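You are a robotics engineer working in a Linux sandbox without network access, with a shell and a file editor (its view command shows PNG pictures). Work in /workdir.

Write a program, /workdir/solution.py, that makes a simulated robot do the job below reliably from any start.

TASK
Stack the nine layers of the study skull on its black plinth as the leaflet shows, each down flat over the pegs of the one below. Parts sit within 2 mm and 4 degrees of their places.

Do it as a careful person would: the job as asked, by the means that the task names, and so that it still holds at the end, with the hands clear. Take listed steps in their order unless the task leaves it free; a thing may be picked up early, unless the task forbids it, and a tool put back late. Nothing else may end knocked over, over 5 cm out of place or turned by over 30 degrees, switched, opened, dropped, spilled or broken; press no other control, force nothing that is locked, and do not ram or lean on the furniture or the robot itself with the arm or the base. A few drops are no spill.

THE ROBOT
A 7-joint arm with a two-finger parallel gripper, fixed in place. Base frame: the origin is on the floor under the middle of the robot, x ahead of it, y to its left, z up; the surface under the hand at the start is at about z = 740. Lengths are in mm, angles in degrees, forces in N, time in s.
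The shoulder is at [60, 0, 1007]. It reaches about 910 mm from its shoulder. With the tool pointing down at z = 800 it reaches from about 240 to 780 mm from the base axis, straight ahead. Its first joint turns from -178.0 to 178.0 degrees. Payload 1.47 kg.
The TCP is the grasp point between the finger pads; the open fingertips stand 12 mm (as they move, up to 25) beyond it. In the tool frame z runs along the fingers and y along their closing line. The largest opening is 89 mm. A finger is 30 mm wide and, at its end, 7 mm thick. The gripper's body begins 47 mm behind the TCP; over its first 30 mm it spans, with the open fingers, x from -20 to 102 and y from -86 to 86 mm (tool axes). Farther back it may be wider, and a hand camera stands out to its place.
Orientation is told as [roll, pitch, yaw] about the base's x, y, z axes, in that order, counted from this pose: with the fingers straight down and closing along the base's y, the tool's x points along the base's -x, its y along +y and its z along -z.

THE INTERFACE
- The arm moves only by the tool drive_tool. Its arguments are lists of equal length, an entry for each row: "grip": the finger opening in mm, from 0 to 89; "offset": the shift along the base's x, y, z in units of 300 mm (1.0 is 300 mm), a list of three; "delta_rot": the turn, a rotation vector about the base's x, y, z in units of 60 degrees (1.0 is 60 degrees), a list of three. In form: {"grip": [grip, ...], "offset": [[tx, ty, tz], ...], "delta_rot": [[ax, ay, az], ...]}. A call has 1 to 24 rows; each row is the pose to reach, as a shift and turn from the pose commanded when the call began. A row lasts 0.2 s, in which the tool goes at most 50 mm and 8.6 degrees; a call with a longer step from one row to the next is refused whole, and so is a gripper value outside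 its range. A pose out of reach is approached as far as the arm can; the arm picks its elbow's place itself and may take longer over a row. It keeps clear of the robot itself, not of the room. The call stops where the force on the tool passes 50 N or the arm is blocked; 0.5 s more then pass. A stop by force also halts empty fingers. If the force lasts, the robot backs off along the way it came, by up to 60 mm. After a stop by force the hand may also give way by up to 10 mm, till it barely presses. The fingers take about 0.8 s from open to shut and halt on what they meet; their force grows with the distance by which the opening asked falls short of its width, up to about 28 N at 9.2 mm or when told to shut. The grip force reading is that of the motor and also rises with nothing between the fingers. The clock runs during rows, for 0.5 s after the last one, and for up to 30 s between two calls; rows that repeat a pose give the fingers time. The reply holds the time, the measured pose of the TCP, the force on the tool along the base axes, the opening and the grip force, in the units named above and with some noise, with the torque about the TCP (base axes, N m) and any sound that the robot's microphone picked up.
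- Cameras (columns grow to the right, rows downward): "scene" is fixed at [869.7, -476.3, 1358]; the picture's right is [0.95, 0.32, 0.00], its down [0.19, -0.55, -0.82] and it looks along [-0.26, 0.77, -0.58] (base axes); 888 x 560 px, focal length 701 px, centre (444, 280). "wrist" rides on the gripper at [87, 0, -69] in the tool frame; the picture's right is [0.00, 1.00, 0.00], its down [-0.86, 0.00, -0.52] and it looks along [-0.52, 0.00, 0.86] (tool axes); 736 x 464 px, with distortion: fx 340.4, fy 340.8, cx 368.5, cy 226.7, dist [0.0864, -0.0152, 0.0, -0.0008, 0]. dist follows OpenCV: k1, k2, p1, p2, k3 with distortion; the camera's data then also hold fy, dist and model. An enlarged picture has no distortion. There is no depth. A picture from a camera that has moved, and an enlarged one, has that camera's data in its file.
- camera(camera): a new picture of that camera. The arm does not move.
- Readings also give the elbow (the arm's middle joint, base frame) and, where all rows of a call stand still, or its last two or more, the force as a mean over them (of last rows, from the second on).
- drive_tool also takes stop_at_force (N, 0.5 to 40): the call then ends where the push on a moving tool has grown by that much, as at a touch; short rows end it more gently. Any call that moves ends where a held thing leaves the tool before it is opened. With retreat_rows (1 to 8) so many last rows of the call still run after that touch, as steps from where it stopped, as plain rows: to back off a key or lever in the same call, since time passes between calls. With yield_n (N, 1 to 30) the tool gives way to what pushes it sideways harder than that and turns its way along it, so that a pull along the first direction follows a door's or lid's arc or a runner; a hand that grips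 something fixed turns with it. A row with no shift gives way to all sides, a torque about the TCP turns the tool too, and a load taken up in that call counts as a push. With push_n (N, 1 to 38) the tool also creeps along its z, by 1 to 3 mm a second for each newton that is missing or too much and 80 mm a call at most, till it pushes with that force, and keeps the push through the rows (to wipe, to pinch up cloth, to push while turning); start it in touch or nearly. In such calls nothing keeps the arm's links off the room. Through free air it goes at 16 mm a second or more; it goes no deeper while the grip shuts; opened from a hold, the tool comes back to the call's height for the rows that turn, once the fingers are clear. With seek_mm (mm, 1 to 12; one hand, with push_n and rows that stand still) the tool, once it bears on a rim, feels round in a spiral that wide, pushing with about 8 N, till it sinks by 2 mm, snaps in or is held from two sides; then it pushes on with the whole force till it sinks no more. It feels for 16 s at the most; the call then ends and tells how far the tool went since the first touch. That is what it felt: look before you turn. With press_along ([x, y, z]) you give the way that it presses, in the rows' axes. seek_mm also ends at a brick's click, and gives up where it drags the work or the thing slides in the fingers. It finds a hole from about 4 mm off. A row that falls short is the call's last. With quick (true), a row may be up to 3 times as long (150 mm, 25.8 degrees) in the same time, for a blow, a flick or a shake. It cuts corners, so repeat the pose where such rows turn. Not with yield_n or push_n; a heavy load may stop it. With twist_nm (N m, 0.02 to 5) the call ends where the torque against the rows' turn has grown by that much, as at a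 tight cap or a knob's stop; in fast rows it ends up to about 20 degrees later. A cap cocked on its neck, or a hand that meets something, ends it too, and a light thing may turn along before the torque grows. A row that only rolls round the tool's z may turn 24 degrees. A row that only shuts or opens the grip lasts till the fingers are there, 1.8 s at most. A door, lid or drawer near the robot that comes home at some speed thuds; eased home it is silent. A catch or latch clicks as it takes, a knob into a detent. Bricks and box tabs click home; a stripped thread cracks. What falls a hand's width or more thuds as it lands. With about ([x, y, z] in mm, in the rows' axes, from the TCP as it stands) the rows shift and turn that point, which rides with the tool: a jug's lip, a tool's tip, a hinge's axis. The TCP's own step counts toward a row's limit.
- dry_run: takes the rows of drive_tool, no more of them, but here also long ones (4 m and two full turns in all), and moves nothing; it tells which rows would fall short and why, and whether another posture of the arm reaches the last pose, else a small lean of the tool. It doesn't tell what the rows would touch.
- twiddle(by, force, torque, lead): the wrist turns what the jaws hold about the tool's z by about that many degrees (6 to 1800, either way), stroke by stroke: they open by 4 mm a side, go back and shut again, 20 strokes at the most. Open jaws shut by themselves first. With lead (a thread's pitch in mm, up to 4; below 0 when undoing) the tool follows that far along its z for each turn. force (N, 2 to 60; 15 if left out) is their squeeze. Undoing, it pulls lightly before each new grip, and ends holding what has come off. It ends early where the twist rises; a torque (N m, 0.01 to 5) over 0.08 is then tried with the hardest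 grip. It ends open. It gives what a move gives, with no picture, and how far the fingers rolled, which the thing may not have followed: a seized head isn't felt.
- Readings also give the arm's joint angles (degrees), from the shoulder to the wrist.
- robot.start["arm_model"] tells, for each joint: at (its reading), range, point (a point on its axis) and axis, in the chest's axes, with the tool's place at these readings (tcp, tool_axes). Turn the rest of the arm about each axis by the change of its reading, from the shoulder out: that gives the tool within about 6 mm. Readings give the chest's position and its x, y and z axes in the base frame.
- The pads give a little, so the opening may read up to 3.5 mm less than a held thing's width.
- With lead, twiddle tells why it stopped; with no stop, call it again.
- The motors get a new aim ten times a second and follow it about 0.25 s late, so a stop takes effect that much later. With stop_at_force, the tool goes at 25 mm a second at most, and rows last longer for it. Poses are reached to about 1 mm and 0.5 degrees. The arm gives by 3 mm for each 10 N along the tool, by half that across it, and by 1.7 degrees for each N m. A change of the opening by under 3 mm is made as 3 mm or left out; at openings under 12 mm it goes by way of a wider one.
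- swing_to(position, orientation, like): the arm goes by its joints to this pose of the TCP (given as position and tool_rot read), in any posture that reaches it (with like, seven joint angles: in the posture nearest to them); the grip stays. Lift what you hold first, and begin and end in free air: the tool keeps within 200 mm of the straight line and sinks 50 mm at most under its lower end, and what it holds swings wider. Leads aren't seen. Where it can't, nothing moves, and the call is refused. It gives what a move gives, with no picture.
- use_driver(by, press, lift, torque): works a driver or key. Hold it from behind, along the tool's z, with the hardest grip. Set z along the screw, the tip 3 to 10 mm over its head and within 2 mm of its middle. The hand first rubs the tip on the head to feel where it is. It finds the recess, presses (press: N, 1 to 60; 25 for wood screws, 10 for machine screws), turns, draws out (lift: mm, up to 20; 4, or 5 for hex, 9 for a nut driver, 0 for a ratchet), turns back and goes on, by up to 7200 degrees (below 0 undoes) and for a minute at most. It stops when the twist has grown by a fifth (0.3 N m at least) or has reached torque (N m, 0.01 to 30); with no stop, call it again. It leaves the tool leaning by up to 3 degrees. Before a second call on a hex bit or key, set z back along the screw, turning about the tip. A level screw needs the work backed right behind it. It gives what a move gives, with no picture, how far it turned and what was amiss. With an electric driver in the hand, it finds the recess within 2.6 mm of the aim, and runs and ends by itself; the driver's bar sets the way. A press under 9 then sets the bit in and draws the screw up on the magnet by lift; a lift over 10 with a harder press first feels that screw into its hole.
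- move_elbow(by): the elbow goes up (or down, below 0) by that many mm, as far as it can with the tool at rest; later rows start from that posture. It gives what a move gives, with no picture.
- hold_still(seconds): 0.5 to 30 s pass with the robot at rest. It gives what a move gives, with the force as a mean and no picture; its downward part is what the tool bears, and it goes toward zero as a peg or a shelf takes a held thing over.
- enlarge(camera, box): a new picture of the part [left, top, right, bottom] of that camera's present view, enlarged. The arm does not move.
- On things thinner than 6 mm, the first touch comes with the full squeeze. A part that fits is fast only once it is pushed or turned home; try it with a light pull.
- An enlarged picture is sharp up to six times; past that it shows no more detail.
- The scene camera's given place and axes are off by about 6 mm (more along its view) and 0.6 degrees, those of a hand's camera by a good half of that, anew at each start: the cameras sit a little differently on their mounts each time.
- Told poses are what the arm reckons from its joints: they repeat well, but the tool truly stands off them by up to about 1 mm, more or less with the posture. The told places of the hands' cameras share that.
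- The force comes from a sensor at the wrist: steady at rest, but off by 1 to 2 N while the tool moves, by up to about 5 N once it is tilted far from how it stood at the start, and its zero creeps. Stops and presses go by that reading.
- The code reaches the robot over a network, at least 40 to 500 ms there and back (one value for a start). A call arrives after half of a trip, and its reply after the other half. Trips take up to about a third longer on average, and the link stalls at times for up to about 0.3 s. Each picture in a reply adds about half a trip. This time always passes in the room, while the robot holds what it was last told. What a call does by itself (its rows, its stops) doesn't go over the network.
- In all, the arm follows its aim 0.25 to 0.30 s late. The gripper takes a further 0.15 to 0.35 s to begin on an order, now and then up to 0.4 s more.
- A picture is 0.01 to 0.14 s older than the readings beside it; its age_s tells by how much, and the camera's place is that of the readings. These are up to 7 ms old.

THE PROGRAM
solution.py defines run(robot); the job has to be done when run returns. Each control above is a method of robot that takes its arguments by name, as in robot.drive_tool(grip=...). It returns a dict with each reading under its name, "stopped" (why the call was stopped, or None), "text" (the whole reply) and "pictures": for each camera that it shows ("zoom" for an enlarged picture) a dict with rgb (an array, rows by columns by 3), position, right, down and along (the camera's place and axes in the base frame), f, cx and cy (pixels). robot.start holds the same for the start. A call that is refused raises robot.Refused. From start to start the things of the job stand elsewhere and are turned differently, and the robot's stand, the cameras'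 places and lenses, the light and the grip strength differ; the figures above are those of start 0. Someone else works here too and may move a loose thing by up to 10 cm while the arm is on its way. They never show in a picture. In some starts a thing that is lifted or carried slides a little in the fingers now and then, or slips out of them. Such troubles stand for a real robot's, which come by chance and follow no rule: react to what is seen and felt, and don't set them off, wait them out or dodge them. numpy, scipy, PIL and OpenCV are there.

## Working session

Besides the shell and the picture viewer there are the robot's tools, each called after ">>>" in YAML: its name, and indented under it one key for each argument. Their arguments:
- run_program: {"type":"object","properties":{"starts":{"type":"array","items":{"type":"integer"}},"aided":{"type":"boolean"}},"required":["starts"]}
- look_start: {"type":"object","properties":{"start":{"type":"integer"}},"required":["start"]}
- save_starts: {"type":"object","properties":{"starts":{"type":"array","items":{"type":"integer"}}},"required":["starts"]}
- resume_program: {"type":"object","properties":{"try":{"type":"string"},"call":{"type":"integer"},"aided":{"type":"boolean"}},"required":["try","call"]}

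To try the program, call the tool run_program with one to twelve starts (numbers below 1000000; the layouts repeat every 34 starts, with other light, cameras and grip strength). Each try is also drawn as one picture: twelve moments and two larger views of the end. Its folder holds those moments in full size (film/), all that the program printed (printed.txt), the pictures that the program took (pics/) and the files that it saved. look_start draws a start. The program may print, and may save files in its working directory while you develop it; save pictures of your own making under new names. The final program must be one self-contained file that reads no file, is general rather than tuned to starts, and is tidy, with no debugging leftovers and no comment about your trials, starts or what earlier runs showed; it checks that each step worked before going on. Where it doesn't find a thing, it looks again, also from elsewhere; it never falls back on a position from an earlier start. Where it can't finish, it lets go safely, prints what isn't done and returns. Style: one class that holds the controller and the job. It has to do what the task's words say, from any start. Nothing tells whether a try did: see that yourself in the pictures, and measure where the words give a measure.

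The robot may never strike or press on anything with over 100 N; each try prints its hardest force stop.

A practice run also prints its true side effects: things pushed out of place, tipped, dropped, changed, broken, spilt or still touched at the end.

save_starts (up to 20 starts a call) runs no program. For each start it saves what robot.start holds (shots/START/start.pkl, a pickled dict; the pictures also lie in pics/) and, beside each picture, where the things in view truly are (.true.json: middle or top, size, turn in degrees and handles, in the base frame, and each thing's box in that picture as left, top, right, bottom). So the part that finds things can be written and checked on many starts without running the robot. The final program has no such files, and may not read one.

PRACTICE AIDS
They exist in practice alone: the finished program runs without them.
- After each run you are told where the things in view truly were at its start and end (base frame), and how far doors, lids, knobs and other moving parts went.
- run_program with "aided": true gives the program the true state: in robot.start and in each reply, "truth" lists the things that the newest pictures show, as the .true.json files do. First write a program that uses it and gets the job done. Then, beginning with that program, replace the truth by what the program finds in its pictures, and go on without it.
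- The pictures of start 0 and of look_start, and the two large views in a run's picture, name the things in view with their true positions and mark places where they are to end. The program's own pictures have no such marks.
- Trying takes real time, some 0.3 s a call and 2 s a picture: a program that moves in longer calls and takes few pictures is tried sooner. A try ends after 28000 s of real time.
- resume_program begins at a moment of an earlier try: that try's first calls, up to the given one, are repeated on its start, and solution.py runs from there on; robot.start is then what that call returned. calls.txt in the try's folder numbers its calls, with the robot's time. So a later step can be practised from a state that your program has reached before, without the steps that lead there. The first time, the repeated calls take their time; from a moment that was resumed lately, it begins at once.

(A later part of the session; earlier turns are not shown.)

>>> run_program:
  starts: [17,18,20,23,25,28,31,45,50,38]
  aided: true

```text
start 17: the program ran to its end; ended at 564 s after 225 calls; force stops 0; side effects: none; picture: runs/025_start17/film.png
truly, at the start (base frame, mm): skull plinth middle [436.0, 242.0, 751.0], turned 56.0 degrees; chin layer middle [541.0, 94.0, 757.0], turned -44.0 degrees; lower teeth layer middle [389.0, 497.0, 757.0], turned -39.0 degrees; upper teeth layer middle [771.0, 152.0, 757.0], turned -55.0 degrees; cheek layer middle [663.0, 221.0, 757.0], turned -44.0 degrees; eye layer middle [279.0, 362.0, 757.0], turned -39.0 degrees; brow layer middle [627.0, -31.0, 757.0], turned 126.0 degrees; forehead layer middle [340.0, 643.0, 757.0], turned -32.0 degrees; dome layer middle [166.0, 409.0, 756.0], turned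 -39.0 degrees; crown layer middle [181.0, 551.0, 759.0], turned 119.0 degrees; layer board middle [644.0, 116.0, 744.0], turned -44.0 degrees
truly, at the end (base frame, mm): skull plinth middle [436.0, 242.0, 751.0], turned 56.0 degrees; chin layer middle [437.0, 242.0, 765.0], turned 56.0 degrees; lower teeth layer middle [431.0, 246.0, 776.0], turned 56.0 degrees; upper teeth layer middle [427.0, 249.0, 787.0], turned 56.0 degrees; cheek layer middle [423.0, 251.0, 799.0], turned 55.0 degrees; eye layer middle [420.0, 253.0, 810.0], turned 56.0 degrees; brow layer middle [421.0, 252.0, 821.0], turned 56.0 degrees; forehead layer middle [419.0, 255.0, 832.0], turned 55.0 degrees; dome layer middle [422.0, 253.0, 842.0], turned 56.0 degrees; crown layer middle [427.0, 249.0, 860.0], turned 56.0 degrees; layer board middle [644.0, 116.0, 744.0], turned -44.0 degrees; skull board middle [289.0, 467.0, 744.0], turned -39.0 degrees
tips -0.3
All nine layers are stacked.
END err [(0.9,0,0),(0.5,0,0),(0.8,0,0),(0.2,0,-1),(0.7,0,0),(0.1,0,0),(1.3,0,-1),(1.3,0,0),(0.8,0,0)]
real 639 calls 225 clock 562.7 offsets [[0.1,0.3],[-0.7,0.5],[-0.5,-0.6],[0.2,-0.1],[0.3,0.4],[0.7,0.4],[-0.0,0.8],[-0.1,1.1],[-0.3,0.9]]

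start 18: the program ran to its end; ended at 411 s after 200 calls; force stops 0; side effects: none; picture: runs/025_start18/film.png
truly, at the start (base frame, mm): skull plinth middle [401.0, 495.0, 751.0], turned -47.0 degrees; chin layer middle [471.0, 298.0, 757.0], turned -47.0 degrees; lower teeth layer middle [301.0, 641.0, 757.0], turned -45.0 degrees; upper teeth layer middle [710.0, 334.0, 757.0], turned -131.0 degrees; cheek layer middle [600.0, 419.0, 757.0], turned -47.0 degrees; eye layer middle [199.0, 521.0, 757.0], turned 81.0 degrees; brow layer middle [583.0, 229.0, 757.0], turned 41.0 degrees; forehead layer middle [237.0, 744.0, 757.0], turned -45.0 degrees; dome layer middle [8.0, 647.0, 752.0], turned -25.0 degrees; crown layer middle [88.0, 743.0, 754.0], turned -142.0 degrees; layer board middle [576.0, 315.0, 744.0], turned -47.0 degrees
truly, at the end (base frame, mm): skull plinth middle [401.0, 495.0, 751.0], turned -47.0 degrees; chin layer middle [400.0, 494.0, 765.0], turned -47.0 degrees; lower teeth layer middle [405.0, 499.0, 776.0], turned -47.0 degrees; upper teeth layer middle [409.0, 502.0, 787.0], turned -47.0 degrees; cheek layer middle [412.0, 505.0, 799.0], turned -47.0 degrees; eye layer middle [415.0, 508.0, 810.0], turned -47.0 degrees; brow layer middle [414.0, 507.0, 821.0], turned -46.0 degrees; forehead layer middle [416.0, 509.0, 832.0], turned -47.0 degrees; dome layer middle [414.0, 507.0, 842.0], turned -47.0 degrees; crown layer middle [409.0, 502.0, 860.0], turned -46.0 degrees; skull leaflet middle [582.0, 740.0, 873.0], turned -45.0 degrees; skull board middle [198.0, 622.0, 744.0], turned -45.0 degrees; layer board middle [576.0, 316.0, 744.0], turned -47.0 degrees
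tips -0.27
All nine layers are stacked.
END err [(0.1,0,0),(0.9,0,0),(0.7,0,0),(1.0,0,0),(0.4,0,0),(0.3,0,1),(0.5,0,0),(0.1,0,0),(0.7,0,1)]
real 539 calls 200 clock 410.3 offsets [[-0.7,0.2],[0.1,-0.1],[-0.4,0.3],[0.1,-0.6],[0.7,0.3],[-0.4,0.2],[-0.3,-0.5],[0.4,0.4],[-0.1,-0.1]]

start 20: the program ran to its end; ended at 484 s after 244 calls; force stops 0; side effects: none; picture: runs/025_start20/film.png
truly, at the start (base frame, mm): skull plinth middle [538.0, 255.0, 751.0], turned -40.0 degrees; chin layer middle [580.0, 50.0, 757.0], turned -46.0 degrees; lower teeth layer middle [442.0, 429.0, 757.0], turned -45.0 degrees; upper teeth layer middle [849.0, 124.0, 757.0], turned 149.0 degrees; cheek layer middle [707.0, 172.0, 757.0], turned -46.0 degrees; eye layer middle [333.0, 315.0, 757.0], turned 20.0 degrees; brow layer middle [659.0, -38.0, 757.0], turned -46.0 degrees; forehead layer middle [339.0, 585.0, 756.0], turned -126.0 degrees; dome layer middle [201.0, 396.0, 756.0], turned -140.0 degrees; crown layer middle [243.0, 507.0, 759.0], turned 87.0 degrees; skull board middle [339.0, 410.0, 744.0], turned -45.0 degrees; skull leaflet middle [697.0, 505.0, 873.0], turned -49.0 degrees
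truly, at the end (base frame, mm): skull plinth middle [539.0, 255.0, 751.0], turned -40.0 degrees; chin layer middle [538.0, 254.0, 765.0], turned -40.0 degrees; lower teeth layer middle [543.0, 260.0, 776.0], turned -40.0 degrees; upper teeth layer middle [547.0, 263.0, 787.0], turned -40.0 degrees; cheek layer middle [550.0, 267.0, 799.0], turned -40.0 degrees; eye layer middle [551.0, 269.0, 810.0], turned -40.0 degrees; brow layer middle [550.0, 269.0, 821.0], turned -40.0 degrees; forehead layer middle [552.0, 271.0, 832.0], turned -40.0 degrees; dome layer middle [550.0, 268.0, 842.0], turned -40.0 degrees; crown layer middle [545.0, 263.0, 860.0], turned -39.0 degrees; skull leaflet middle [697.0, 505.0, 873.0], turned -49.0 degrees; layer board middle [685.0, 68.0, 744.0], turned -46.0 degrees; skull board middle [339.0, 410.0, 744.0], turned -45.0 degrees
tips 0.15
Trouble: the dome layer has slipped out of the fingers.
All nine layers are stacked.
END err [(0.2,0,0),(0.2,0,0),(1.0,0,0),(0.9,0,0),(0.3,0,0),(0.6,0,0),(0.5,0,0),(0.8,0,0),(1.3,0,1)]
real 622 calls 244 clock 483.7 offsets [[-0.7,0.3],[-0.5,0.3],[-0.8,0.1],[0.9,-0.4],[-0.2,-0.5],[1.2,0.3],'N',[0.6,-0.1],[-0.8,0.6],[-0.9,0.2],[0.5,0.1]]

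start 23: the program ran to its end; ended at 659 s after 259 calls; force stops 0; side effects: none; picture: runs/025_start23/film.png
truly, at the start (base frame, mm): skull plinth middle [491.0, -131.0, 751.0], turned -96.0 degrees; chin layer middle [392.0, -306.0, 757.0], turned -93.0 degrees; lower teeth layer middle [590.0, 20.0, 757.0], turned -122.0 degrees; upper teeth layer middle [590.0, -467.0, 757.0], turned 129.0 degrees; cheek layer middle [640.0, -315.0, 757.0], turned -82.0 degrees; eye layer middle [374.0, 37.0, 757.0], turned 121.0 degrees; brow layer middle [400.0, -454.0, 757.0], turned 78.0 degrees; forehead layer middle [633.0, 171.0, 757.0], turned 112.0 degrees; dome layer middle [358.0, 159.0, 756.0], turned -90.0 degrees; crown layer middle [402.0, 255.0, 754.0], turned -82.0 degrees; skull board middle [480.0, 100.0, 744.0], turned -90.0 degrees; layer board middle [478.0, -369.0, 744.0], turned -93.0 degrees; skull leaflet middle [844.0, -137.0, 873.0], turned -85.0 degrees
truly, at the end (base frame, mm): skull plinth middle [478.0, -126.0, 751.0], turned -97.0 degrees; chin layer middle [477.0, -126.0, 765.0], turned -97.0 degrees; lower teeth layer middle [485.0, -128.0, 776.0], turned -97.0 degrees; upper teeth layer middle [489.0, -128.0, 787.0], turned -97.0 degrees; cheek layer middle [493.0, -129.0, 799.0], turned -97.0 degrees; eye layer middle [496.0, -129.0, 810.0], turned -97.0 degrees; brow layer middle [495.0, -128.0, 821.0], turned -97.0 degrees; forehead layer middle [498.0, -129.0, 832.0], turned -98.0 degrees; dome layer middle [495.0, -128.0, 842.0], turned -97.0 degrees; crown layer middle [488.0, -127.0, 860.0], turned -96.0 degrees; skull board middle [480.0, 100.0, 744.0], turned -90.0 degrees; layer board middle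 [478.0, -369.0, 744.0], turned -93.0 degrees; skull leaflet middle [844.0, -137.0, 873.0], turned -85.0 degrees
tips 0.25
Trouble: the fingers did not get hold of the dome layer.
All nine layers are stacked.
END err [(0.5,0,0),(1.3,0,0),(0.6,0,0),(1.3,0,0),(0.9,0,0),(0.9,0,0),(1.0,0,-1),(0.7,0,0),(1.2,0,1)]
real 914 calls 259 clock 658.4 offsets [[-0.3,-0.4],[-0.3,-0.4],[-0.9,0.6],[-0.8,0.5],[0.3,0.1],[-0.4,0.6],[1.0,1.9],'N',[-0.0,0.4],[1.1,-0.8],'N',[0.8,-0.5],[0.8,-0.3]]

start 25: the program ran to its end; ended at 429 s after 214 calls; force stops 0; side effects: none; picture: runs/025_start25/film.png
truly, at the start (base frame, mm): skull plinth middle [547.0, 351.0, 751.0], turned -39.0 degrees; chin layer middle [547.0, 101.0, 757.0], turned -42.0 degrees; lower teeth layer middle [420.0, 485.0, 757.0], turned -46.0 degrees; upper teeth layer middle [750.0, 150.0, 757.0], turned -42.0 degrees; cheek layer middle [694.0, 251.0, 757.0], turned -46.0 degrees; eye layer middle [305.0, 349.0, 757.0], turned -179.0 degrees; brow layer middle [653.0, 23.0, 757.0], turned -105.0 degrees; forehead layer middle [404.0, 660.0, 755.0], turned -5.0 degrees; dome layer middle [143.0, 464.0, 756.0], turned 157.0 degrees; crown layer middle [276.0, 549.0, 762.0], turned -63.0 degrees; layer board middle [650.0, 127.0, 744.0], turned -42.0 degrees
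truly, at the end (base frame, mm): skull plinth middle [547.0, 351.0, 751.0], turned -39.0 degrees; chin layer middle [546.0, 350.0, 765.0], turned -39.0 degrees; lower teeth layer middle [551.0, 356.0, 776.0], turned -39.0 degrees; upper teeth layer middle [554.0, 359.0, 787.0], turned -39.0 degrees; cheek layer middle [557.0, 363.0, 799.0], turned -39.0 degrees; eye layer middle [559.0, 366.0, 810.0], turned -39.0 degrees; brow layer middle [559.0, 365.0, 821.0], turned -39.0 degrees; forehead layer middle [561.0, 368.0, 832.0], turned -39.0 degrees; dome layer middle [559.0, 365.0, 842.0], turned -39.0 degrees; crown layer middle [555.0, 359.0, 860.0], turned -39.0 degrees; skull leaflet middle [723.0, 531.0, 873.0], turned -54.0 degrees; layer board middle [650.0, 127.0, 744.0], turned -42.0 degrees; skull board middle [317.0, 468.0, 744.0], turned -46.0 degrees
tips 0.94
All nine layers are stacked.
END err [(0.2,0,0),(0.1,0,0),(0.7,0,0),(0.3,0,0),(0.5,0,0),(0.7,0,0),(1.0,0,0),(0.8,0,0),(1.2,0,0)]
real 561 calls 214 clock 429.2 offsets [[-0.4,0.2],[-1.0,0.2],[-0.3,0.7],[1.0,0.4],[0.5,0.3],[0.5,-0.1],[-0.5,-0.4],[0.1,-0.7],[-1.1,-0.7],'N',[-0.1,0.6]]

start 28: the program ran to its end; ended at 522 s after 253 calls; force stops 0; side effects: none; picture: runs/025_start28/film.png
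truly, at the start (base frame, mm): skull plinth middle [520.0, 237.0, 751.0], turned -57.0 degrees; chin layer middle [577.0, 65.0, 757.0], turned -45.0 degrees; lower teeth layer middle [489.0, 443.0, 757.0], turned 156.0 degrees; upper teeth layer middle [783.0, 103.0, 757.0], turned -45.0 degrees; cheek layer middle [702.0, 189.0, 757.0], turned -45.0 degrees; eye layer middle [344.0, 315.0, 757.0], turned -128.0 degrees; brow layer middle [658.0, -21.0, 757.0], turned -45.0 degrees; forehead layer middle [361.0, 629.0, 754.0], turned 97.0 degrees; dome layer middle [148.0, 414.0, 754.0], turned 38.0 degrees; crown layer middle [249.0, 445.0, 762.0], turned 139.0 degrees; layer board middle [681.0, 85.0, 744.0], turned -45.0 degrees
truly, at the end (base frame, mm): skull plinth middle [520.0, 237.0, 751.0], turned -57.0 degrees; chin layer middle [519.0, 236.0, 765.0], turned -57.0 degrees; lower teeth layer middle [525.0, 240.0, 776.0], turned -57.0 degrees; upper teeth layer middle [529.0, 243.0, 787.0], turned -57.0 degrees; cheek layer middle [533.0, 245.0, 799.0], turned -57.0 degrees; eye layer middle [535.0, 247.0, 810.0], turned -56.0 degrees; brow layer middle [534.0, 246.0, 821.0], turned -56.0 degrees; forehead layer middle [537.0, 248.0, 832.0], turned -57.0 degrees; dome layer middle [535.0, 246.0, 842.0], turned -57.0 degrees; crown layer middle [529.0, 243.0, 860.0], turned -56.0 degrees; layer board middle [681.0, 85.0, 744.0], turned -45.0 degrees; skull board middle [339.0, 410.0, 744.0], turned -45.0 degrees; skull leaflet middle [801.0, 461.0, 873.0], turned -54.0 degrees
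tips 0.09
Trouble: the dome layer does not lie flat in its place.
All nine layers are stacked.
END err [(0.3,0,0),(0.7,0,0),(0.4,0,0),(0.7,0,0),(0.7,0,1),(1.4,0,1),(0.8,0,0),(0.7,0,0),(0.4,0,1)]
real 711 calls 253 clock 522.0 offsets [[-0.8,0.2],[0.1,0.4],[0.2,-0.1],[-0.1,0.2],[0.1,0.5],[0.5,-0.5],[-0.0,0.3],[-0.0,0.3],[-0.0,0.3],[1.6,-0.4],'N',[0.6,0.1],[0.1,0.1]]

start 31: the program ran to its end; ended at 425 s after 215 calls; force stops 0; side effects: none; picture: runs/025_start31/film.png
truly, at the start (base frame, mm): skull plinth middle [487.0, -296.0, 751.0], turned 90.0 degrees; chin layer middle [431.0, -489.0, 757.0], turned -86.0 degrees; lower teeth layer middle [557.0, -132.0, 757.0], turned 136.0 degrees; upper teeth layer middle [611.0, -595.0, 757.0], turned -86.0 degrees; cheek layer middle [607.0, -477.0, 757.0], turned -86.0 degrees; eye layer middle [385.0, -131.0, 757.0], turned 32.0 degrees; brow layer middle [435.0, -606.0, 757.0], turned -86.0 degrees; forehead layer middle [671.0, 35.0, 755.0], turned -18.0 degrees; dome layer middle [347.0, 14.0, 756.0], turned 106.0 degrees; crown layer middle [483.0, 79.0, 760.0], turned 110.0 degrees
truly, at the end (base frame, mm): skull plinth middle [487.0, -296.0, 751.0], turned 90.0 degrees; chin layer middle [488.0, -296.0, 765.0], turned 90.0 degrees; lower teeth layer middle [480.0, -296.0, 776.0], turned 90.0 degrees; upper teeth layer middle [476.0, -296.0, 787.0], turned 90.0 degrees; cheek layer middle [471.0, -296.0, 799.0], turned 90.0 degrees; eye layer middle [467.0, -296.0, 810.0], turned 90.0 degrees; brow layer middle [468.0, -296.0, 821.0], turned 90.0 degrees; forehead layer middle [465.0, -296.0, 832.0], turned 90.0 degrees; dome layer middle [469.0, -296.0, 842.0],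 turned 91.0 degrees; crown layer middle [475.0, -296.0, 860.0], turned 91.0 degrees; skull board middle [473.0, -51.0, 744.0], turned -96.0 degrees; layer board middle [523.0, -542.0, 744.0], turned -86.0 degrees; skull leaflet middle [840.0, -298.0, 873.0], turned -87.0 degrees
tips 0.98
All nine layers are stacked.
END err [(0.5,0,0),(0.5,0,0),(0.2,0,0),(0.2,0,0),(1.3,0,0),(1.0,0,0),(1.0,0,0),(0.2,0,1),(0.8,0,1)]
real 547 calls 215 clock 424.6 offsets [[-0.2,0.4],[-0.5,-0.2],[0.5,0.5],[0.4,-0.6],[0.1,-0.2],[0.6,-0.2],[-0.4,-0.1],[-0.9,0.3],[-0.8,-0.1]]

start 45: the program ran to its end; ended at 430 s after 212 calls; force stops 1, the hardest at 50 N; side effects: none; picture: runs/025_start45/film.png
truly, at the start (base frame, mm): skull plinth middle [446.0, -168.0, 751.0], turned -89.0 degrees; chin layer middle [365.0, -377.0, 757.0], turned -88.0 degrees; lower teeth layer middle [581.0, 5.0, 757.0], turned 89.0 degrees; upper teeth layer middle [542.0, -511.0, 757.0], turned -49.0 degrees; cheek layer middle [541.0, -373.0, 757.0], turned -88.0 degrees; eye layer middle [369.0, -19.0, 757.0], turned 43.0 degrees; brow layer middle [334.0, -492.0, 757.0], turned 85.0 degrees; forehead layer middle [550.0, 193.0, 754.0], turned -115.0 degrees; dome layer middle [308.0, 109.0, 756.0], turned -90.0 degrees; crown layer middle [359.0, 210.0, 754.0], turned -135.0 degrees; skull board middle [430.0, 50.0, 744.0], turned -90.0 degrees; yellow t-shirt middle [532.0, 384.0, 775.0], its own corners (two of the hem, then the upper outer ends) [[507.0, 444.0, 741.0], [554.0, 393.0, 741.0], [520.0, 281.0, 742.0], [492.0, 360.0, 741.0]], the middle of its top edge [511.0, 368.0, 817.0], 17% lying open
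truly, at the end (base frame, mm): skull plinth middle [446.0, -168.0, 751.0], turned -89.0 degrees; chin layer middle [444.0, -169.0, 765.0], turned -89.0 degrees; lower teeth layer middle [452.0, -168.0, 776.0], turned -89.0 degrees; upper teeth layer middle [457.0, -169.0, 787.0], turned -89.0 degrees; cheek layer middle [462.0, -169.0, 799.0], turned -89.0 degrees; eye layer middle [465.0, -168.0, 810.0], turned -89.0 degrees; brow layer middle [463.0, -168.0, 821.0], turned -89.0 degrees; forehead layer middle [467.0, -168.0, 832.0], turned -89.0 degrees; dome layer middle [464.0, -168.0, 842.0], turned -89.0 degrees; crown layer middle [457.0, -168.0, 860.0], turned -88.0 degrees; skull board middle [430.0, 50.0, 744.0], turned -90.0 degrees; skull leaflet middle [794.0, -199.0, 873.0], turned -93.0 degrees; layer board middle [454.0, -434.0, 744.0], turned -88.0 degrees
tips 0.18
All nine layers are stacked.
END err [(1.1,0,0),(0.5,0,0),(1.2,0,0),(1.3,0,0),(0.4,0,0),(1.0,0,0),(0.4,0,0),(0.4,0,0),(0.3,0,1)]
real 538 calls 212 clock 429.7 offsets [[-0.8,0.3],[-0.2,0.4],[0.1,0.6],[0.3,-0.6],[0.1,0.4],[-0.3,0.4],[0.7,-0.0],[0.3,0.3],[0.3,0.2]]

start 50: the program ran to its end; ended at 482 s after 207 calls; force stops 0; side effects: none; picture: runs/025_start50/film.png
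truly, at the start (base frame, mm): skull plinth middle [583.0, 328.0, 751.0], turned -137.0 degrees; chin layer middle [576.0, 62.0, 757.0], turned -49.0 degrees; lower teeth layer middle [475.0, 459.0, 757.0], turned 118.0 degrees; upper teeth layer middle [783.0, 85.0, 757.0], turned -49.0 degrees; cheek layer middle [709.0, 177.0, 757.0], turned -49.0 degrees; eye layer middle [356.0, 210.0, 754.0], turned -61.0 degrees; brow layer middle [658.0, -56.0, 757.0], turned -20.0 degrees; forehead layer middle [361.0, 577.0, 757.0], turned 159.0 degrees; dome layer middle [238.0, 491.0, 755.0], turned -177.0 degrees; crown layer middle [394.0, 352.0, 762.0], turned -27.0 degrees; skull board middle [339.0, 410.0, 744.0], turned -45.0 degrees; skull leaflet middle [711.0, 537.0, 873.0], turned -37.0 degrees; layer board middle [681.0, 75.0, 744.0], turned -49.0 degrees
truly, at the end (base frame, mm): skull plinth middle [583.0, 328.0, 751.0], turned -137.0 degrees; chin layer middle [582.0, 330.0, 765.0], turned -137.0 degrees; lower teeth layer middle [588.0, 324.0, 776.0], turned -137.0 degrees; upper teeth layer middle [591.0, 320.0, 787.0], turned -137.0 degrees; cheek layer middle [594.0, 317.0, 799.0], turned -137.0 degrees; eye layer middle [596.0, 316.0, 810.0], turned -137.0 degrees; brow layer middle [595.0, 316.0, 821.0], turned -137.0 degrees; forehead layer middle [598.0, 313.0, 832.0], turned -137.0 degrees; dome layer middle [596.0, 316.0, 842.0], turned -136.0 degrees; crown layer middle [591.0, 320.0, 860.0], turned -136.0 degrees; skull leaflet middle [711.0, 537.0, 873.0], turned -37.0 degrees; layer board middle [681.0, 75.0, 744.0], turned -49.0 degrees; skull board middle [339.0, 410.0, 744.0], turned -45.0 degrees
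tips 0.51
All nine layers are stacked.
END err [(0.9,0,0),(0.9,0,0),(0.4,0,0),(0.6,0,0),(1.7,0,0),(1.2,0,0),(0.8,0,0),(1.3,0,1),(0.4,0,1)]
real 589 calls 207 clock 481.1 offsets [[-0.2,-0.1],[-0.2,-0.3],[0.2,-0.3],[0.5,0.0],[-0.1,-0.6],[-0.1,-0.4],[0.7,-0.4],[0.5,-0.9],[-0.3,-0.1]]

start 38: the program ran to its end; ended at 409 s after 205 calls; force stops 0; side effects: none; picture: runs/025_start38/film.png
truly, at the start (base frame, mm): skull plinth middle [519.0, 188.0, 751.0], turned -86.0 degrees; chin layer middle [603.0, 22.0, 757.0], turned -45.0 degrees; lower teeth layer middle [468.0, 398.0, 757.0], turned -45.0 degrees; upper teeth layer middle [808.0, 60.0, 757.0], turned -45.0 degrees; cheek layer middle [728.0, 146.0, 757.0], turned -45.0 degrees; eye layer middle [322.0, 312.0, 757.0], turned 72.0 degrees; brow layer middle [701.0, -55.0, 757.0], turned 119.0 degrees; forehead layer middle [413.0, 532.0, 757.0], turned -105.0 degrees; dome layer middle [193.0, 399.0, 754.0], turned 64.0 degrees; crown layer middle [262.0, 474.0, 759.0], turned -49.0 degrees
truly, at the end (base frame, mm): skull plinth middle [519.0, 187.0, 751.0], turned -86.0 degrees; chin layer middle [517.0, 187.0, 765.0], turned -86.0 degrees; lower teeth layer middle [525.0, 188.0, 776.0], turned -86.0 degrees; upper teeth layer middle [529.0, 188.0, 787.0], turned -86.0 degrees; cheek layer middle [534.0, 189.0, 799.0], turned -86.0 degrees; eye layer middle [537.0, 189.0, 810.0], turned -85.0 degrees; brow layer middle [536.0, 189.0, 821.0], turned -85.0 degrees; forehead layer middle [539.0, 189.0, 832.0], turned -85.0 degrees; dome layer middle [536.0, 188.0, 842.0], turned -85.0 degrees; crown layer middle [529.0, 187.0, 860.0], turned -85.0 degrees; layer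 board middle [707.0, 42.0, 744.0], turned -45.0 degrees; skull board middle [365.0, 380.0, 744.0], turned -45.0 degrees; skull leaflet middle [729.0, 527.0, 873.0], turned -33.0 degrees
tips -0.05
All nine layers are stacked.
END err [(0.5,0,0),(0.7,0,0),(1.2,0,0),(1.2,0,0),(1.0,0,1),(1.2,0,1),(1.1,0,1),(0.8,0,1),(1.4,0,1)]
real 516 calls 205 clock 409.2 offsets [[-0.4,0.1],[-0.1,0.4],[-0.1,-0.1],[0.7,0.2],[-0.5,-0.4],[-0.3,-0.2],[0.1,0.3],[0.1,-0.5],[0.2,0.5]]
```

```bash
cd /workdir && grep -n -B8 -A6 -i "50 N\|passed\|blocked\|backed" runs/025_start45/trace.txt | cut -c1-330 | head -60; echo ------; grep -n -B10 -A8 "T moved plinth" runs/025_start23/trace.txt | cut -c1-260
```

```text
182-   . 139 drive 6 290.2 [333.6, -491.4, 792.2] [0.0, 0.3, -5.1] F [0.0, -0.4, -0.7] w 14.0 ff 28.2 q [-25, 38, -41, 104, 32, 50, 104]  mean force: [0.0, -0.39, -0.54]
183-   . 140 drive 22 295.2 [445.6, -331.4, 877.0] [-0.1, 0.2, 139.3] F [0.1, -0.7, -0.3] w 14.0 ff 28.1 q [-23, 14, -19, 116, 6, 51, -4]  
184-   . 141 drive 10 297.9 [463.6, -283.0, 900.6] [0.1, 0.3, -179.4] F [0.2, -0.4, -0.4] w 14.0 ff 28.1 q [-22, 9, -13, 118, 3, 53, -38]  mean force: [0.25, -0.46, -0.54]
185- M 42 measure_held brow sup 0.78 sc 0.50 vs guess [0.2, 0.59, 0.17][0.03, -0.04, 0.11] z 871.89 tilt 0.22
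186- M 43 sight_top eye sup 0.98 sc 0.97 vs guess [-0.81, 0.73, -0.0][0.04, 0.01, 0.24] z 800.80 tilt 0.04
187-   . 144 drive 7 300.6 [464.2, -167.4, 851.6] [-0.3, 0.4, -179.7] F [0.2, -0.2, -0.2] w 14.0 ff 28.1 q [-15, 4, -8, 134, 1, 43, -24]  mean force: [0.0, -0.31, -0.34]
188- M 44 measure_held brow sup 0.87 sc 0.55 vs guess [0.06, -0.27, 0.02][-0.04, 0.13, -0.03] z 822.92 tilt 0.29
189-   . 146 drive 4 302.3 [463.1, -168.2, 851.6] [0.1, 0.3, -179.3] F [0.3, -0.4, -0.3] w 14.0 ff 27.8 q [-15, 3, -8, 134, 1, 42, -24]  mean force: [0.22, -0.28, -0.44]
190:   . 147 drive 18 305.5 [463.7, -168.5, 840.0] [0.1, 0.2, -179.3] F [0.2, -0.4, -0.3] w 14.0 ff 28.0 q [-15, 5, -8, 134, 1, 41, -24] stopped in row 14: the force on the tool passed its limit at 50 N (the readings are from after the stop); the commanded pose is now the measured one stops so far: 1, the hardest at 50 N stopped
191- feel_down left 7.31 xy [ 0.03 -0.48]
192:   . 148 drive 1 306.8 [463.8, -168.4, 840.2] [0.1, 0.3, -179.3] F [0.2, -0.4, 0.0] w 24.4 ff 0.0 q [-15, 5, -8, 134, 1, 41, -24]  mean force: [0.14, -0.45, -0.11] stops so far: 1, the hardest at 50 N
193:   . 149 drive 6 308.6 [464.2, -168.5, 857.7] [0.1, 0.3, -179.3] F [0.2, -0.4, -0.2] w 24.4 ff 0.1 q [-15, 3, -8, 133, 1, 44, -24]  mean force: [0.12, -0.4, -0.11] stops so far: 1, the hardest at 50 N
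194:   . 150 drive 1 310.5 [464.2, -168.6, 857.6] [0.1, 0.3, -179.3] F [0.2, -0.4, -0.1] w 88.8 ff 0.0 q [-15, 3, -8, 133, 1, 44, -24]  mean force: [0.19, -0.4, -0.12] stops so far: 1, the hardest at 50 N
195:   . 151 drive 8 312.7 [457.5, -168.1, 942.1] [-0.1, 9.9, -179.3] F [0.3, -0.4, 0.1] w 88.8 ff 0.1 q [-16, -12, -9, 136, 3, 46, -27]  mean force: [0.34, -0.41, 0.0] stops so far: 1, the hardest at 50 N
196- M 45 match_on_pegs brow sup 0.89 sc 0.89 vs guess [0.01, 0.1, -0.0][0.0, 0.0, -0.1] z 812.00 tilt 0.00
197- M 46 is_seated brow sup 0.89 sc 0.89 vs guess [0.08, 0.1, -0.24][0.05, -0.05, -0.11] z 811.76 tilt 0.07
198- M 47 is_seated plinth sup 0.84 sc 0.51 vs guess [0.32, -0.42, 0.0][0.0, -0.0, -0.11] z 756.00 tilt 0.00
199- SEATED brow True [-0.32, 0.4, -0.0][-0.0, 0.0, 0.11] trim [-0.03 -0.11 -0.  ]
200-PICK forehead
201:   . 153 drive 22 319.2 [547.6, 201.5, 814.1] [7.0, 3.4, 154.1] F [0.2, -0.7, -0.2] w 24.4 ff 0.2 q [18, 25, 8, 110, -14, 49, 60]  stops so far: 1, the hardest at 50 N
202:   . 154 drive 3 320.5 [547.0, 201.4, 811.5] [7.0, 3.4, 155.6] F [0.1, -0.6, 0.1] w 24.4 ff 0.0 q [18, 25, 8, 111, -14, 48, 59]  mean force: [0.2, -0.54, -0.02] stops so far: 1, the hardest at 50 N
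203- M 48 sight forehead sup 0.98 sc 0.83 vs guess [-2.11, -0.94, 3.74][-0.4, -0.17, 0.11] z 744.83 tilt 7.01
204- HOLD x -14 pitch 0 open 24 cost 0.0 firm True direct True r/roll [528. -46.]
205:   . 156 drive 4 322.2 [550.2, 197.8, 789.2] [6.2, 2.9, 155.4] F [0.1, -0.6, 0.2] w 24.4 ff 0.1 q [17, 27, 8, 111, -14, 45, 59]  mean force: [0.1, -0.53, 0.16] stops so far: 1, the hardest at 50 N
206:   . 157 drive 15 326.0 [549.8, 196.6, 774.0] [6.2, 2.9, 155.4] F [0.1, -0.5, 0.0] w 24.4 ff 0.2 q [17, 29, 7, 112, -14, 43, 59]  mean force: [0.06, -0.56, 0.03] stops so far: 1, the hardest at 50 N
207- feel_down left 0.01 xy [0.   0.33]
208:   . 158 drive 1 327.4 [549.8, 196.6, 774.0] [6.2, 2.9, 155.4] F [0.1, -0.5, 0.0] w 14.0 ff 27.8 q [17, 29, 7, 112, -14, 43, 59]  mean force: [0.05, -0.51, 0.07] stops so far: 1, the hardest at 50 N
209:   . 159 drive 6 329.3 [550.3, 195.9, 789.2] [6.2, 2.9, 155.4] F [0.1, -0.4, -0.6] w 14.0 ff 27.9 q [17, 27, 8, 112, -14, 45, 58]  mean force: [0.03, -0.48, -0.51] stops so far: 1, the hardest at 50 N
210:   . 160 drive 19 333.7 [465.1, -51.7, 912.5] [0.3, -0.3, -179.5] F [0.0, -0.4, -0.4] w 14.0 ff 28.4 q [-7, -8, 0, 135, 0, 53, -7]  mean force: [-0.01, -0.44, -0.43] stops so far: 1, the hardest at 50 N
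211- M 49 measure_held forehead sup 0.95 sc 0.54 vs guess [0.25, -0.53, 0.01][-0.18, -0.23, -0.07] z 883.87 tilt 0.51
212- M 50 sight_top brow sup 0.98 sc 0.98 vs guess [0.08, 0.05, 0.03][0.01, -0.02, -0.11] z 812.03 tilt 0.02
213:   . 163 drive 7 336.2 [466.0, -168.5, 862.9] [-0.2, 0.5, -179.2] F [0.1, -0.4, -0.3] w 14.0 ff 27.8 q [-14, 3, -9, 133, 1, 44, -24]  mean force: [0.07, -0.39, -0.24] stops so far: 1, the hardest at 50 N
214- M 51 measure_held forehead sup 0.93 sc 0.52 vs guess [0.03, -0.39, -0.14][-0.05, 0.02, -0.04] z 833.94 tilt 0.47
215:   . 165 drive 4 337.9 [467.0, -167.7, 862.8] [0.0, -0.1, -179.5] F [0.0, -0.5, -0.3] w 14.0 ff 27.8 q [-14, 3, -9, 132, 1, 45, -23]  mean force: [0.07, -0.57, -0.38] stops so far: 1, the hardest at 50 N
216:   . 166 drive 18 341.2 [466.8, -168.2, 852.0] [0.1, 0.1, -179.5] F [0.1, -0.4, 0.4] w 14.0 ff 27.9 q [-14, 4, -9, 133, 1, 43, -24] stopped in row 13: the force on the tool changed by as much as was asked; the commanded pose now lies on the row's line, as far along as the tool got stops so far: 1, the hardest at 50 N stopped
217- feel_down left 7.9 xy [ 0.45 -0.14]
218:   . 167 drive 1 342.5 [465.6, -168.1, 851.9] [0.1, 0.1, -179.5] F [0.0, -0.6, 0.1] w 24.4 ff 0.1 q [-14, 4, -9, 133, 1, 43, -24]  mean force: [0.14, -0.5, 0.19] stops so far: 1, the hardest at 50 N
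219:   . 168 drive 6 344.3 [466.0, -168.2, 868.8] [0.1, 0.1, -179.5] F [0.0, -0.5, -0.2] w 24.4 ff 0.0 q [-14, 2, -9, 132, 0, 46, -23]  mean force: [-0.06, -0.45, -0.12] stops so far: 1, the hardest at 50 N
220:   . 169 drive 1 346.2 [466.0, -168.1, 868.7] [0.1, 0.1, -179.5] F [0.0, -0.6, 0.0] w 88.8 ff 0.0 q [-14, 2, -9, 132, 0, 46, -23]  mean force: [0.01, -0.51, -0.1] stops so far: 1, the hardest at 50 N
221:   . 170 drive 8 348.4 [458.0, -168.2, 953.5] [-0.1, 10.0, -179.2] F [0.3, -0.3, 0.1] w 88.8 ff 0.0 q [-14, -13, -10, 135, 3, 48, -27]  mean force: [0.32, -0.26, 0.06] stops so far: 1, the hardest at 50 N
222- M 52 match_on_pegs forehead sup 0.95 sc 0.95 vs guess [0.92, 0.02, -0.0][0.0, 0.0, -0.16] z 823.20 tilt 0.00
223- M 53 is_seated forehead sup 0.96 sc 0.96 vs guess [1.09, 0.02, -0.48][0.07, 0.21, -0.17] z 822.72 tilt 0.22
224- M 54 is_seated plinth sup 0.86 sc 0.56 vs guess [-0.69, 0.0, 0.0][-0.0, -0.0, 0.05] z 756.00 tilt 0.00
225- SEATED forehead True [0.69, -0.0, -0.0][0.0, 0.0, -0.05] trim [-0.12 -0.23 -0.  ]
226-PICK dome
227:   . 172 drive 21 354.9 [296.0, 109.5, 817.7] [1.4, 2.1, 179.9] F [0.0, -0.5, 0.1] w 18.3 ff 0.1 q [9, -29, 21, 170, 13, 36, 18]  mean force: [0.13, -0.52, 0.15] stops so far: 1, the hardest at 50 N
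228- M 55 sight dome sup 0.98 sc 0.89 vs guess [0.2, -1.15, 2.82][-1.2, -1.76, 0.03] z 748.06 tilt 0.27
229- HOLD x 9.3 pitch 0 open 18 cost 6.1 firm True direct True r/roll [262. -25.]
230:   . 174 drive 4 356.6 [299.0, 109.7, 793.0] [0.0, 0.2, -180.0] F [-0.1, -0.5, 0.2] w 18.3 ff 0.1 q [8, -20, 20, 170, 14, 30, 15]  mean force: [-0.01, -0.45, 0.11] stops so far: 1, the hardest at 50 N
231:   . 175 drive 15 360.2 [298.9, 108.7, 778.9] [0.0, 0.2, -180.0] F [0.0, -0.5, 0.1] w 18.3 ff 0.1 q [8, -16, 21, 171, 13, 25, 16]  mean force: [0.03, -0.47, 0.14] stops so far: 1, the hardest at 50 N
232- feel_down left 0.44 xy [ 0.25 -0.53]
233:   . 176 drive 1 361.5 [298.9, 108.6, 778.9] [0.0, 0.3, -180.0] F [0.2, -0.6, 0.2] w 14.8 ff 28.2 q [8, -17, 21, 171, 14, 25, 16]  mean force: [0.08, -0.49, 0.18] stops so far: 1, the hardest at 50 N
234:   . 177 drive 6 363.3 [298.9, 108.5, 793.6] [0.0, 0.2, -180.0] F [0.0, -0.4, -0.5] w 14.8 ff 27.8 q [8, -21, 20, 170, 14, 30, 15]  mean force: [-0.1, -0.37, -0.5] stops so far: 1, the hardest at 50 N
235:   . 178 drive 15 367.0 [452.7, -54.2, 925.2] [0.1, 0.1, -179.3] F [-0.1, -0.5, -0.3] w 14.8 ff 27.8 q [-9, -11, 1, 136, 0, 55, -9]  mean force: [-0.11, -0.41, -0.32] stops so far: 1, the hardest at 50 N
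236- M 56 measure_held dome sup 0.93 sc 0.55 vs guess [-0.53, 0.53, 0.22][-0.03, -0.16, -0.58] z 894.55 tilt 0.12
237- M 57 sight_top forehead sup 0.99 sc 0.99 vs guess [1.01, -0.13, -0.36][0.04, -0.01, -0.17] z 822.84 tilt 0.04
238:   . 181 drive 7 369.5 [454.6, -167.9, 875.9] [-0.1, 0.1, -179.2] F [0.0, -0.5, -0.3] w 14.8 ff 27.1 q [-15, 0, -8, 134, 0, 47, -24]  mean force: [-0.04, -0.51, -0.33] stops so far: 1, the hardest at 50 N
239- M 58 measure_held dome sup 0.87 sc 0.51 vs guess [0.35, 0.07, -0.09][-0.01, -0.14, 0.08] z 845.16 tilt 0.26
240:   . 183 drive 4 371.1 [453.1, -167.9, 875.6] [0.1, 0.5, -179.0] F [0.0, -0.5, -0.3] w 14.8 ff 27.6 q [-16, -1, -8, 134, 0, 46, -24]  mean force: [0.15, -0.49, -0.39] stops so far: 1, the hardest at 50 N
241:   . 184 drive 18 374.4 [453.9, -168.1, 865.2] [0.1, 0.5, -179.0] F [0.0, -0.4, 0.6] w 14.8 ff 27.5 q [-16, 0, -8, 135, 0, 44, -24] stopped in row 13: the force on the tool changed by as much as was asked; the commanded pose now lies on the row's line, as far along as the tool got stops so far: 1, the hardest at 50 N stopped
------
51- M 7 measure_held chin sup 0.96 sc 0.82 vs guess [0.17, -0.21, -0.09][0.06, 0.06, -0.05] z 815.86 tilt 0.10
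52- M 8 sight_top pegs sup 0.99 sc 0.71 vs guess [-1.75, 0.93, 0.28][0.0, -0.03, -0.21] z 756.28 tilt 0.03
53-   . 45 drive 7 133.0 [475.6, -130.4, 789.2] [-0.2, -0.2, 174.1] F [0.4, -0.1, -0.4] w 71.4 ff 28.3 q [-17, 12, 0, 136, 0, 33, -12]  mean force: [0.56, 0.02, -0.37]
54- M 9 measure_held chin sup 0.97 sc 0.82 vs guess [0.13, -0.01, -0.07][-0.07, -0.12, -0.08] z 767.41 tilt 0.40
55-   . 47 drive 4 135.6 [476.1, -129.9, 789.2] [0.3, 0.1, 173.9] F [0.5, -0.1, -0.3] w 71.4 ff 27.7 q [-17, 12, 0, 136, 0, 32, -11]  mean force: [0.52, 0.05, -0.23]
56-   . 48 drive 19 138.3 [475.4, -129.6, 782.7] [0.3, 0.1, 173.9] F [0.3, -0.1, 0.1] w 71.4 ff 27.4 q [-17, 12, 0, 136, 0, 31, -11] stopped in row 8: the force on the tool changed by as much as was asked; the commanded pose now lies on the row's line, as far 
57- feel_down left 12.72 xy [-0.67  0.7 ]
58-   . 49 drive 13 140.0 [475.4, -129.6, 782.7] [0.3, 0.1, 173.9] F [0.2, 0.3, 0.4] w 71.4 ff 27.7 q [-17, 12, 0, 136, 0, 31, -11] stopped in row 3: the force on the tool changed by as much as was asked; the commanded pose now lies on the row's line, as far a
59- feel_down left 12.72 xy [-0.67  0.7 ]
60-   . 50 drive 2 154.2 [466.5, -124.8, 777.3] [0.7, -0.1, 172.4] F [-0.4, -5.8, 7.0] w 71.8 ff 27.5 q [-16, 12, -1, 138, -1, 30, -8]  mean force: [-0.08, -0.23, 5.46] the tool went since the first touch: [-8.9, 4.8, -5.3]
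61:   T moved plinth [491.0, -131.0, 751.0] -96.0 -> [482.0, -127.0, 751.0] -97.0 0
62-SEEK ['the tool went since the first touch: [-8.9, 4.8, -5.3]'] None
63-   . 51 drive 1 156.3 [466.6, -124.5, 777.3] [0.7, -0.2, 172.4] F [0.6, -0.1, 0.1] w 85.5 ff 0.1 q [-16, 12, -1, 138, -1, 30, -8]  mean force: [0.74, -0.09, 0.22]
64-   . 52 drive 6 158.5 [466.0, -121.0, 790.0] [0.7, -0.2, 172.9] F [0.5, -0.1, 0.0] w 85.5 ff 0.1 q [-16, 10, -1, 138, -1, 32, -8]  mean force: [0.48, 0.0, 0.14]
65-   . 53 drive 1 160.3 [466.0, -121.0, 789.9] [0.7, -0.2, 172.9] F [0.5, 0.0, 0.1] w 88.9 ff 0.1 q [-16, 10, -1, 138, -1, 32, -8]  mean force: [0.52, -0.01, 0.08]
66-   . 54 drive 9 163.1 [503.0, -134.6, 886.9] [-0.3, 9.8, 173.7] F [0.5, -0.1, 0.1] w 88.9 ff 0.1 q [-16, -1, -1, 135, 4, 36, -14]  mean force: [0.4, -0.03, -0.03]
67- M 10 match_on_pegs chin sup 0.85 sc 0.85 vs guess [0.05, -0.62, 0.0][0.0, -0.0, -1.45] z 756.00 tilt 0.00
68- M 11 is_seated chin sup 0.85 sc 0.85 vs guess [0.0, -0.57, 0.24][0.25, -0.08, -1.45] z 756.24 tilt 0.26
69- M 12 is_seated plinth sup 0.87 sc 0.79 vs guess [0.33, 0.36, 0.0][0.0, -0.0, -0.04] z 756.00 tilt 0.00
--
233- M 51 sight_top brow sup 0.94 sc 0.94 vs guess [0.65, 0.7, 0.25][0.16, -0.14, 0.1] z 812.25 tilt 0.22
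234-   . 174 drive 7 452.4 [499.9, -129.8, 862.9] [-0.4, 0.5, 172.7] F [0.6, 0.4, -0.9] w 14.1 ff 28.1 q [-16, 6, 0, 129, 1, 45, -10]  mean force: [0.61, 0.29, -0.94]
235- M 52 measure_held forehead sup 0.96 sc 0.54 vs guess [-0.2, 0.16, 0.13][-0.05, 0.14, 0.1] z 834.48 tilt 0.09
236-   . 176 drive 4 455.0 [499.9, -129.8, 862.8] [-0.4, 0.6, 172.7] F [0.3, 0.2, -1.1] w 14.1 ff 27.5 q [-16, 6, 0, 129, 1, 45, -10]  mean force: [0.49, 0.24, -1.08]
237-   . 177 drive 18 457.8 [500.3, -129.7, 858.8] [-0.4, 0.5, 172.7] F [0.5, 0.2, 0.3] w 14.1 ff 27.7 q [-16, 6, 0, 129, 1, 44, -10] stopped in row 9: the force on the tool changed by as much as was asked; the commanded pose now lies on the row's line, as far
238- feel_down left 14.92 xy [0.56 0.04]
239-   . 178 drive 15 459.6 [499.5, -129.0, 858.3] [-0.4, 0.5, 172.7] F [0.3, -0.1, -1.2] w 14.1 ff 27.4 q [-16, 6, 0, 129, 1, 44, -10] stopped in row 4: the force on the tool changed by as much as was asked; the commanded pose now lies on the row's line, as f
240-   T moved brow [500.0, -130.0, 821.0] -97.0 -> [498.0, -129.0, 821.0] -97.0 0
241- feel_down left 14.42 xy [-0.24  0.74]
242-   . 179 drive 2 477.6 [496.5, -131.1, 851.4] [-0.2, 0.9, 173.2] F [2.2, -0.9, 3.2] w 14.1 ff 27.9 q [-16, 6, -1, 130, 1, 43, -10]  mean force: [0.69, -0.36, 4.84] the tool went since the first touch: [-3.9, -1.4, -0.1]
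243:   T moved plinth [482.0, -127.0, 751.0] -97.0 -> [478.0, -126.0, 751.0] -97.0 0
244-   T moved chin [480.0, -127.0, 765.0] -97.0 -> [477.0, -126.0, 765.0] -97.0 0
245-   T moved lower teeth [488.0, -128.0, 776.0] -97.0 -> [485.0, -128.0, 776.0] -97.0 0
246-   T moved upper teeth [492.0, -129.0, 787.0] -97.0 -> [489.0, -128.0, 787.0] -97.0 0
247-   T moved cheek [496.0, -129.0, 799.0] -97.0 -> [493.0, -129.0, 799.0] -97.0 0
248-   T moved eye [499.0, -129.0, 810.0] -97.0 -> [496.0, -130.0, 810.0] -97.0 0
249-   T moved brow [498.0, -129.0, 821.0] -97.0 -> [495.0, -130.0, 821.0] -97.0 0
250-SEEK ['the tool went since the first touch: [-3.9, -1.4, -0.1]'] None
251-   . 180 drive 1 479.7 [496.4, -131.0, 851.4] [-0.2, 0.9, 173.2] F [0.4, 0.2, -0.5] w 24.3 ff 0.1 q [-16, 6, -1, 130, 1, 43, -10]  mean force: [0.61, 0.26, -0.42]
```

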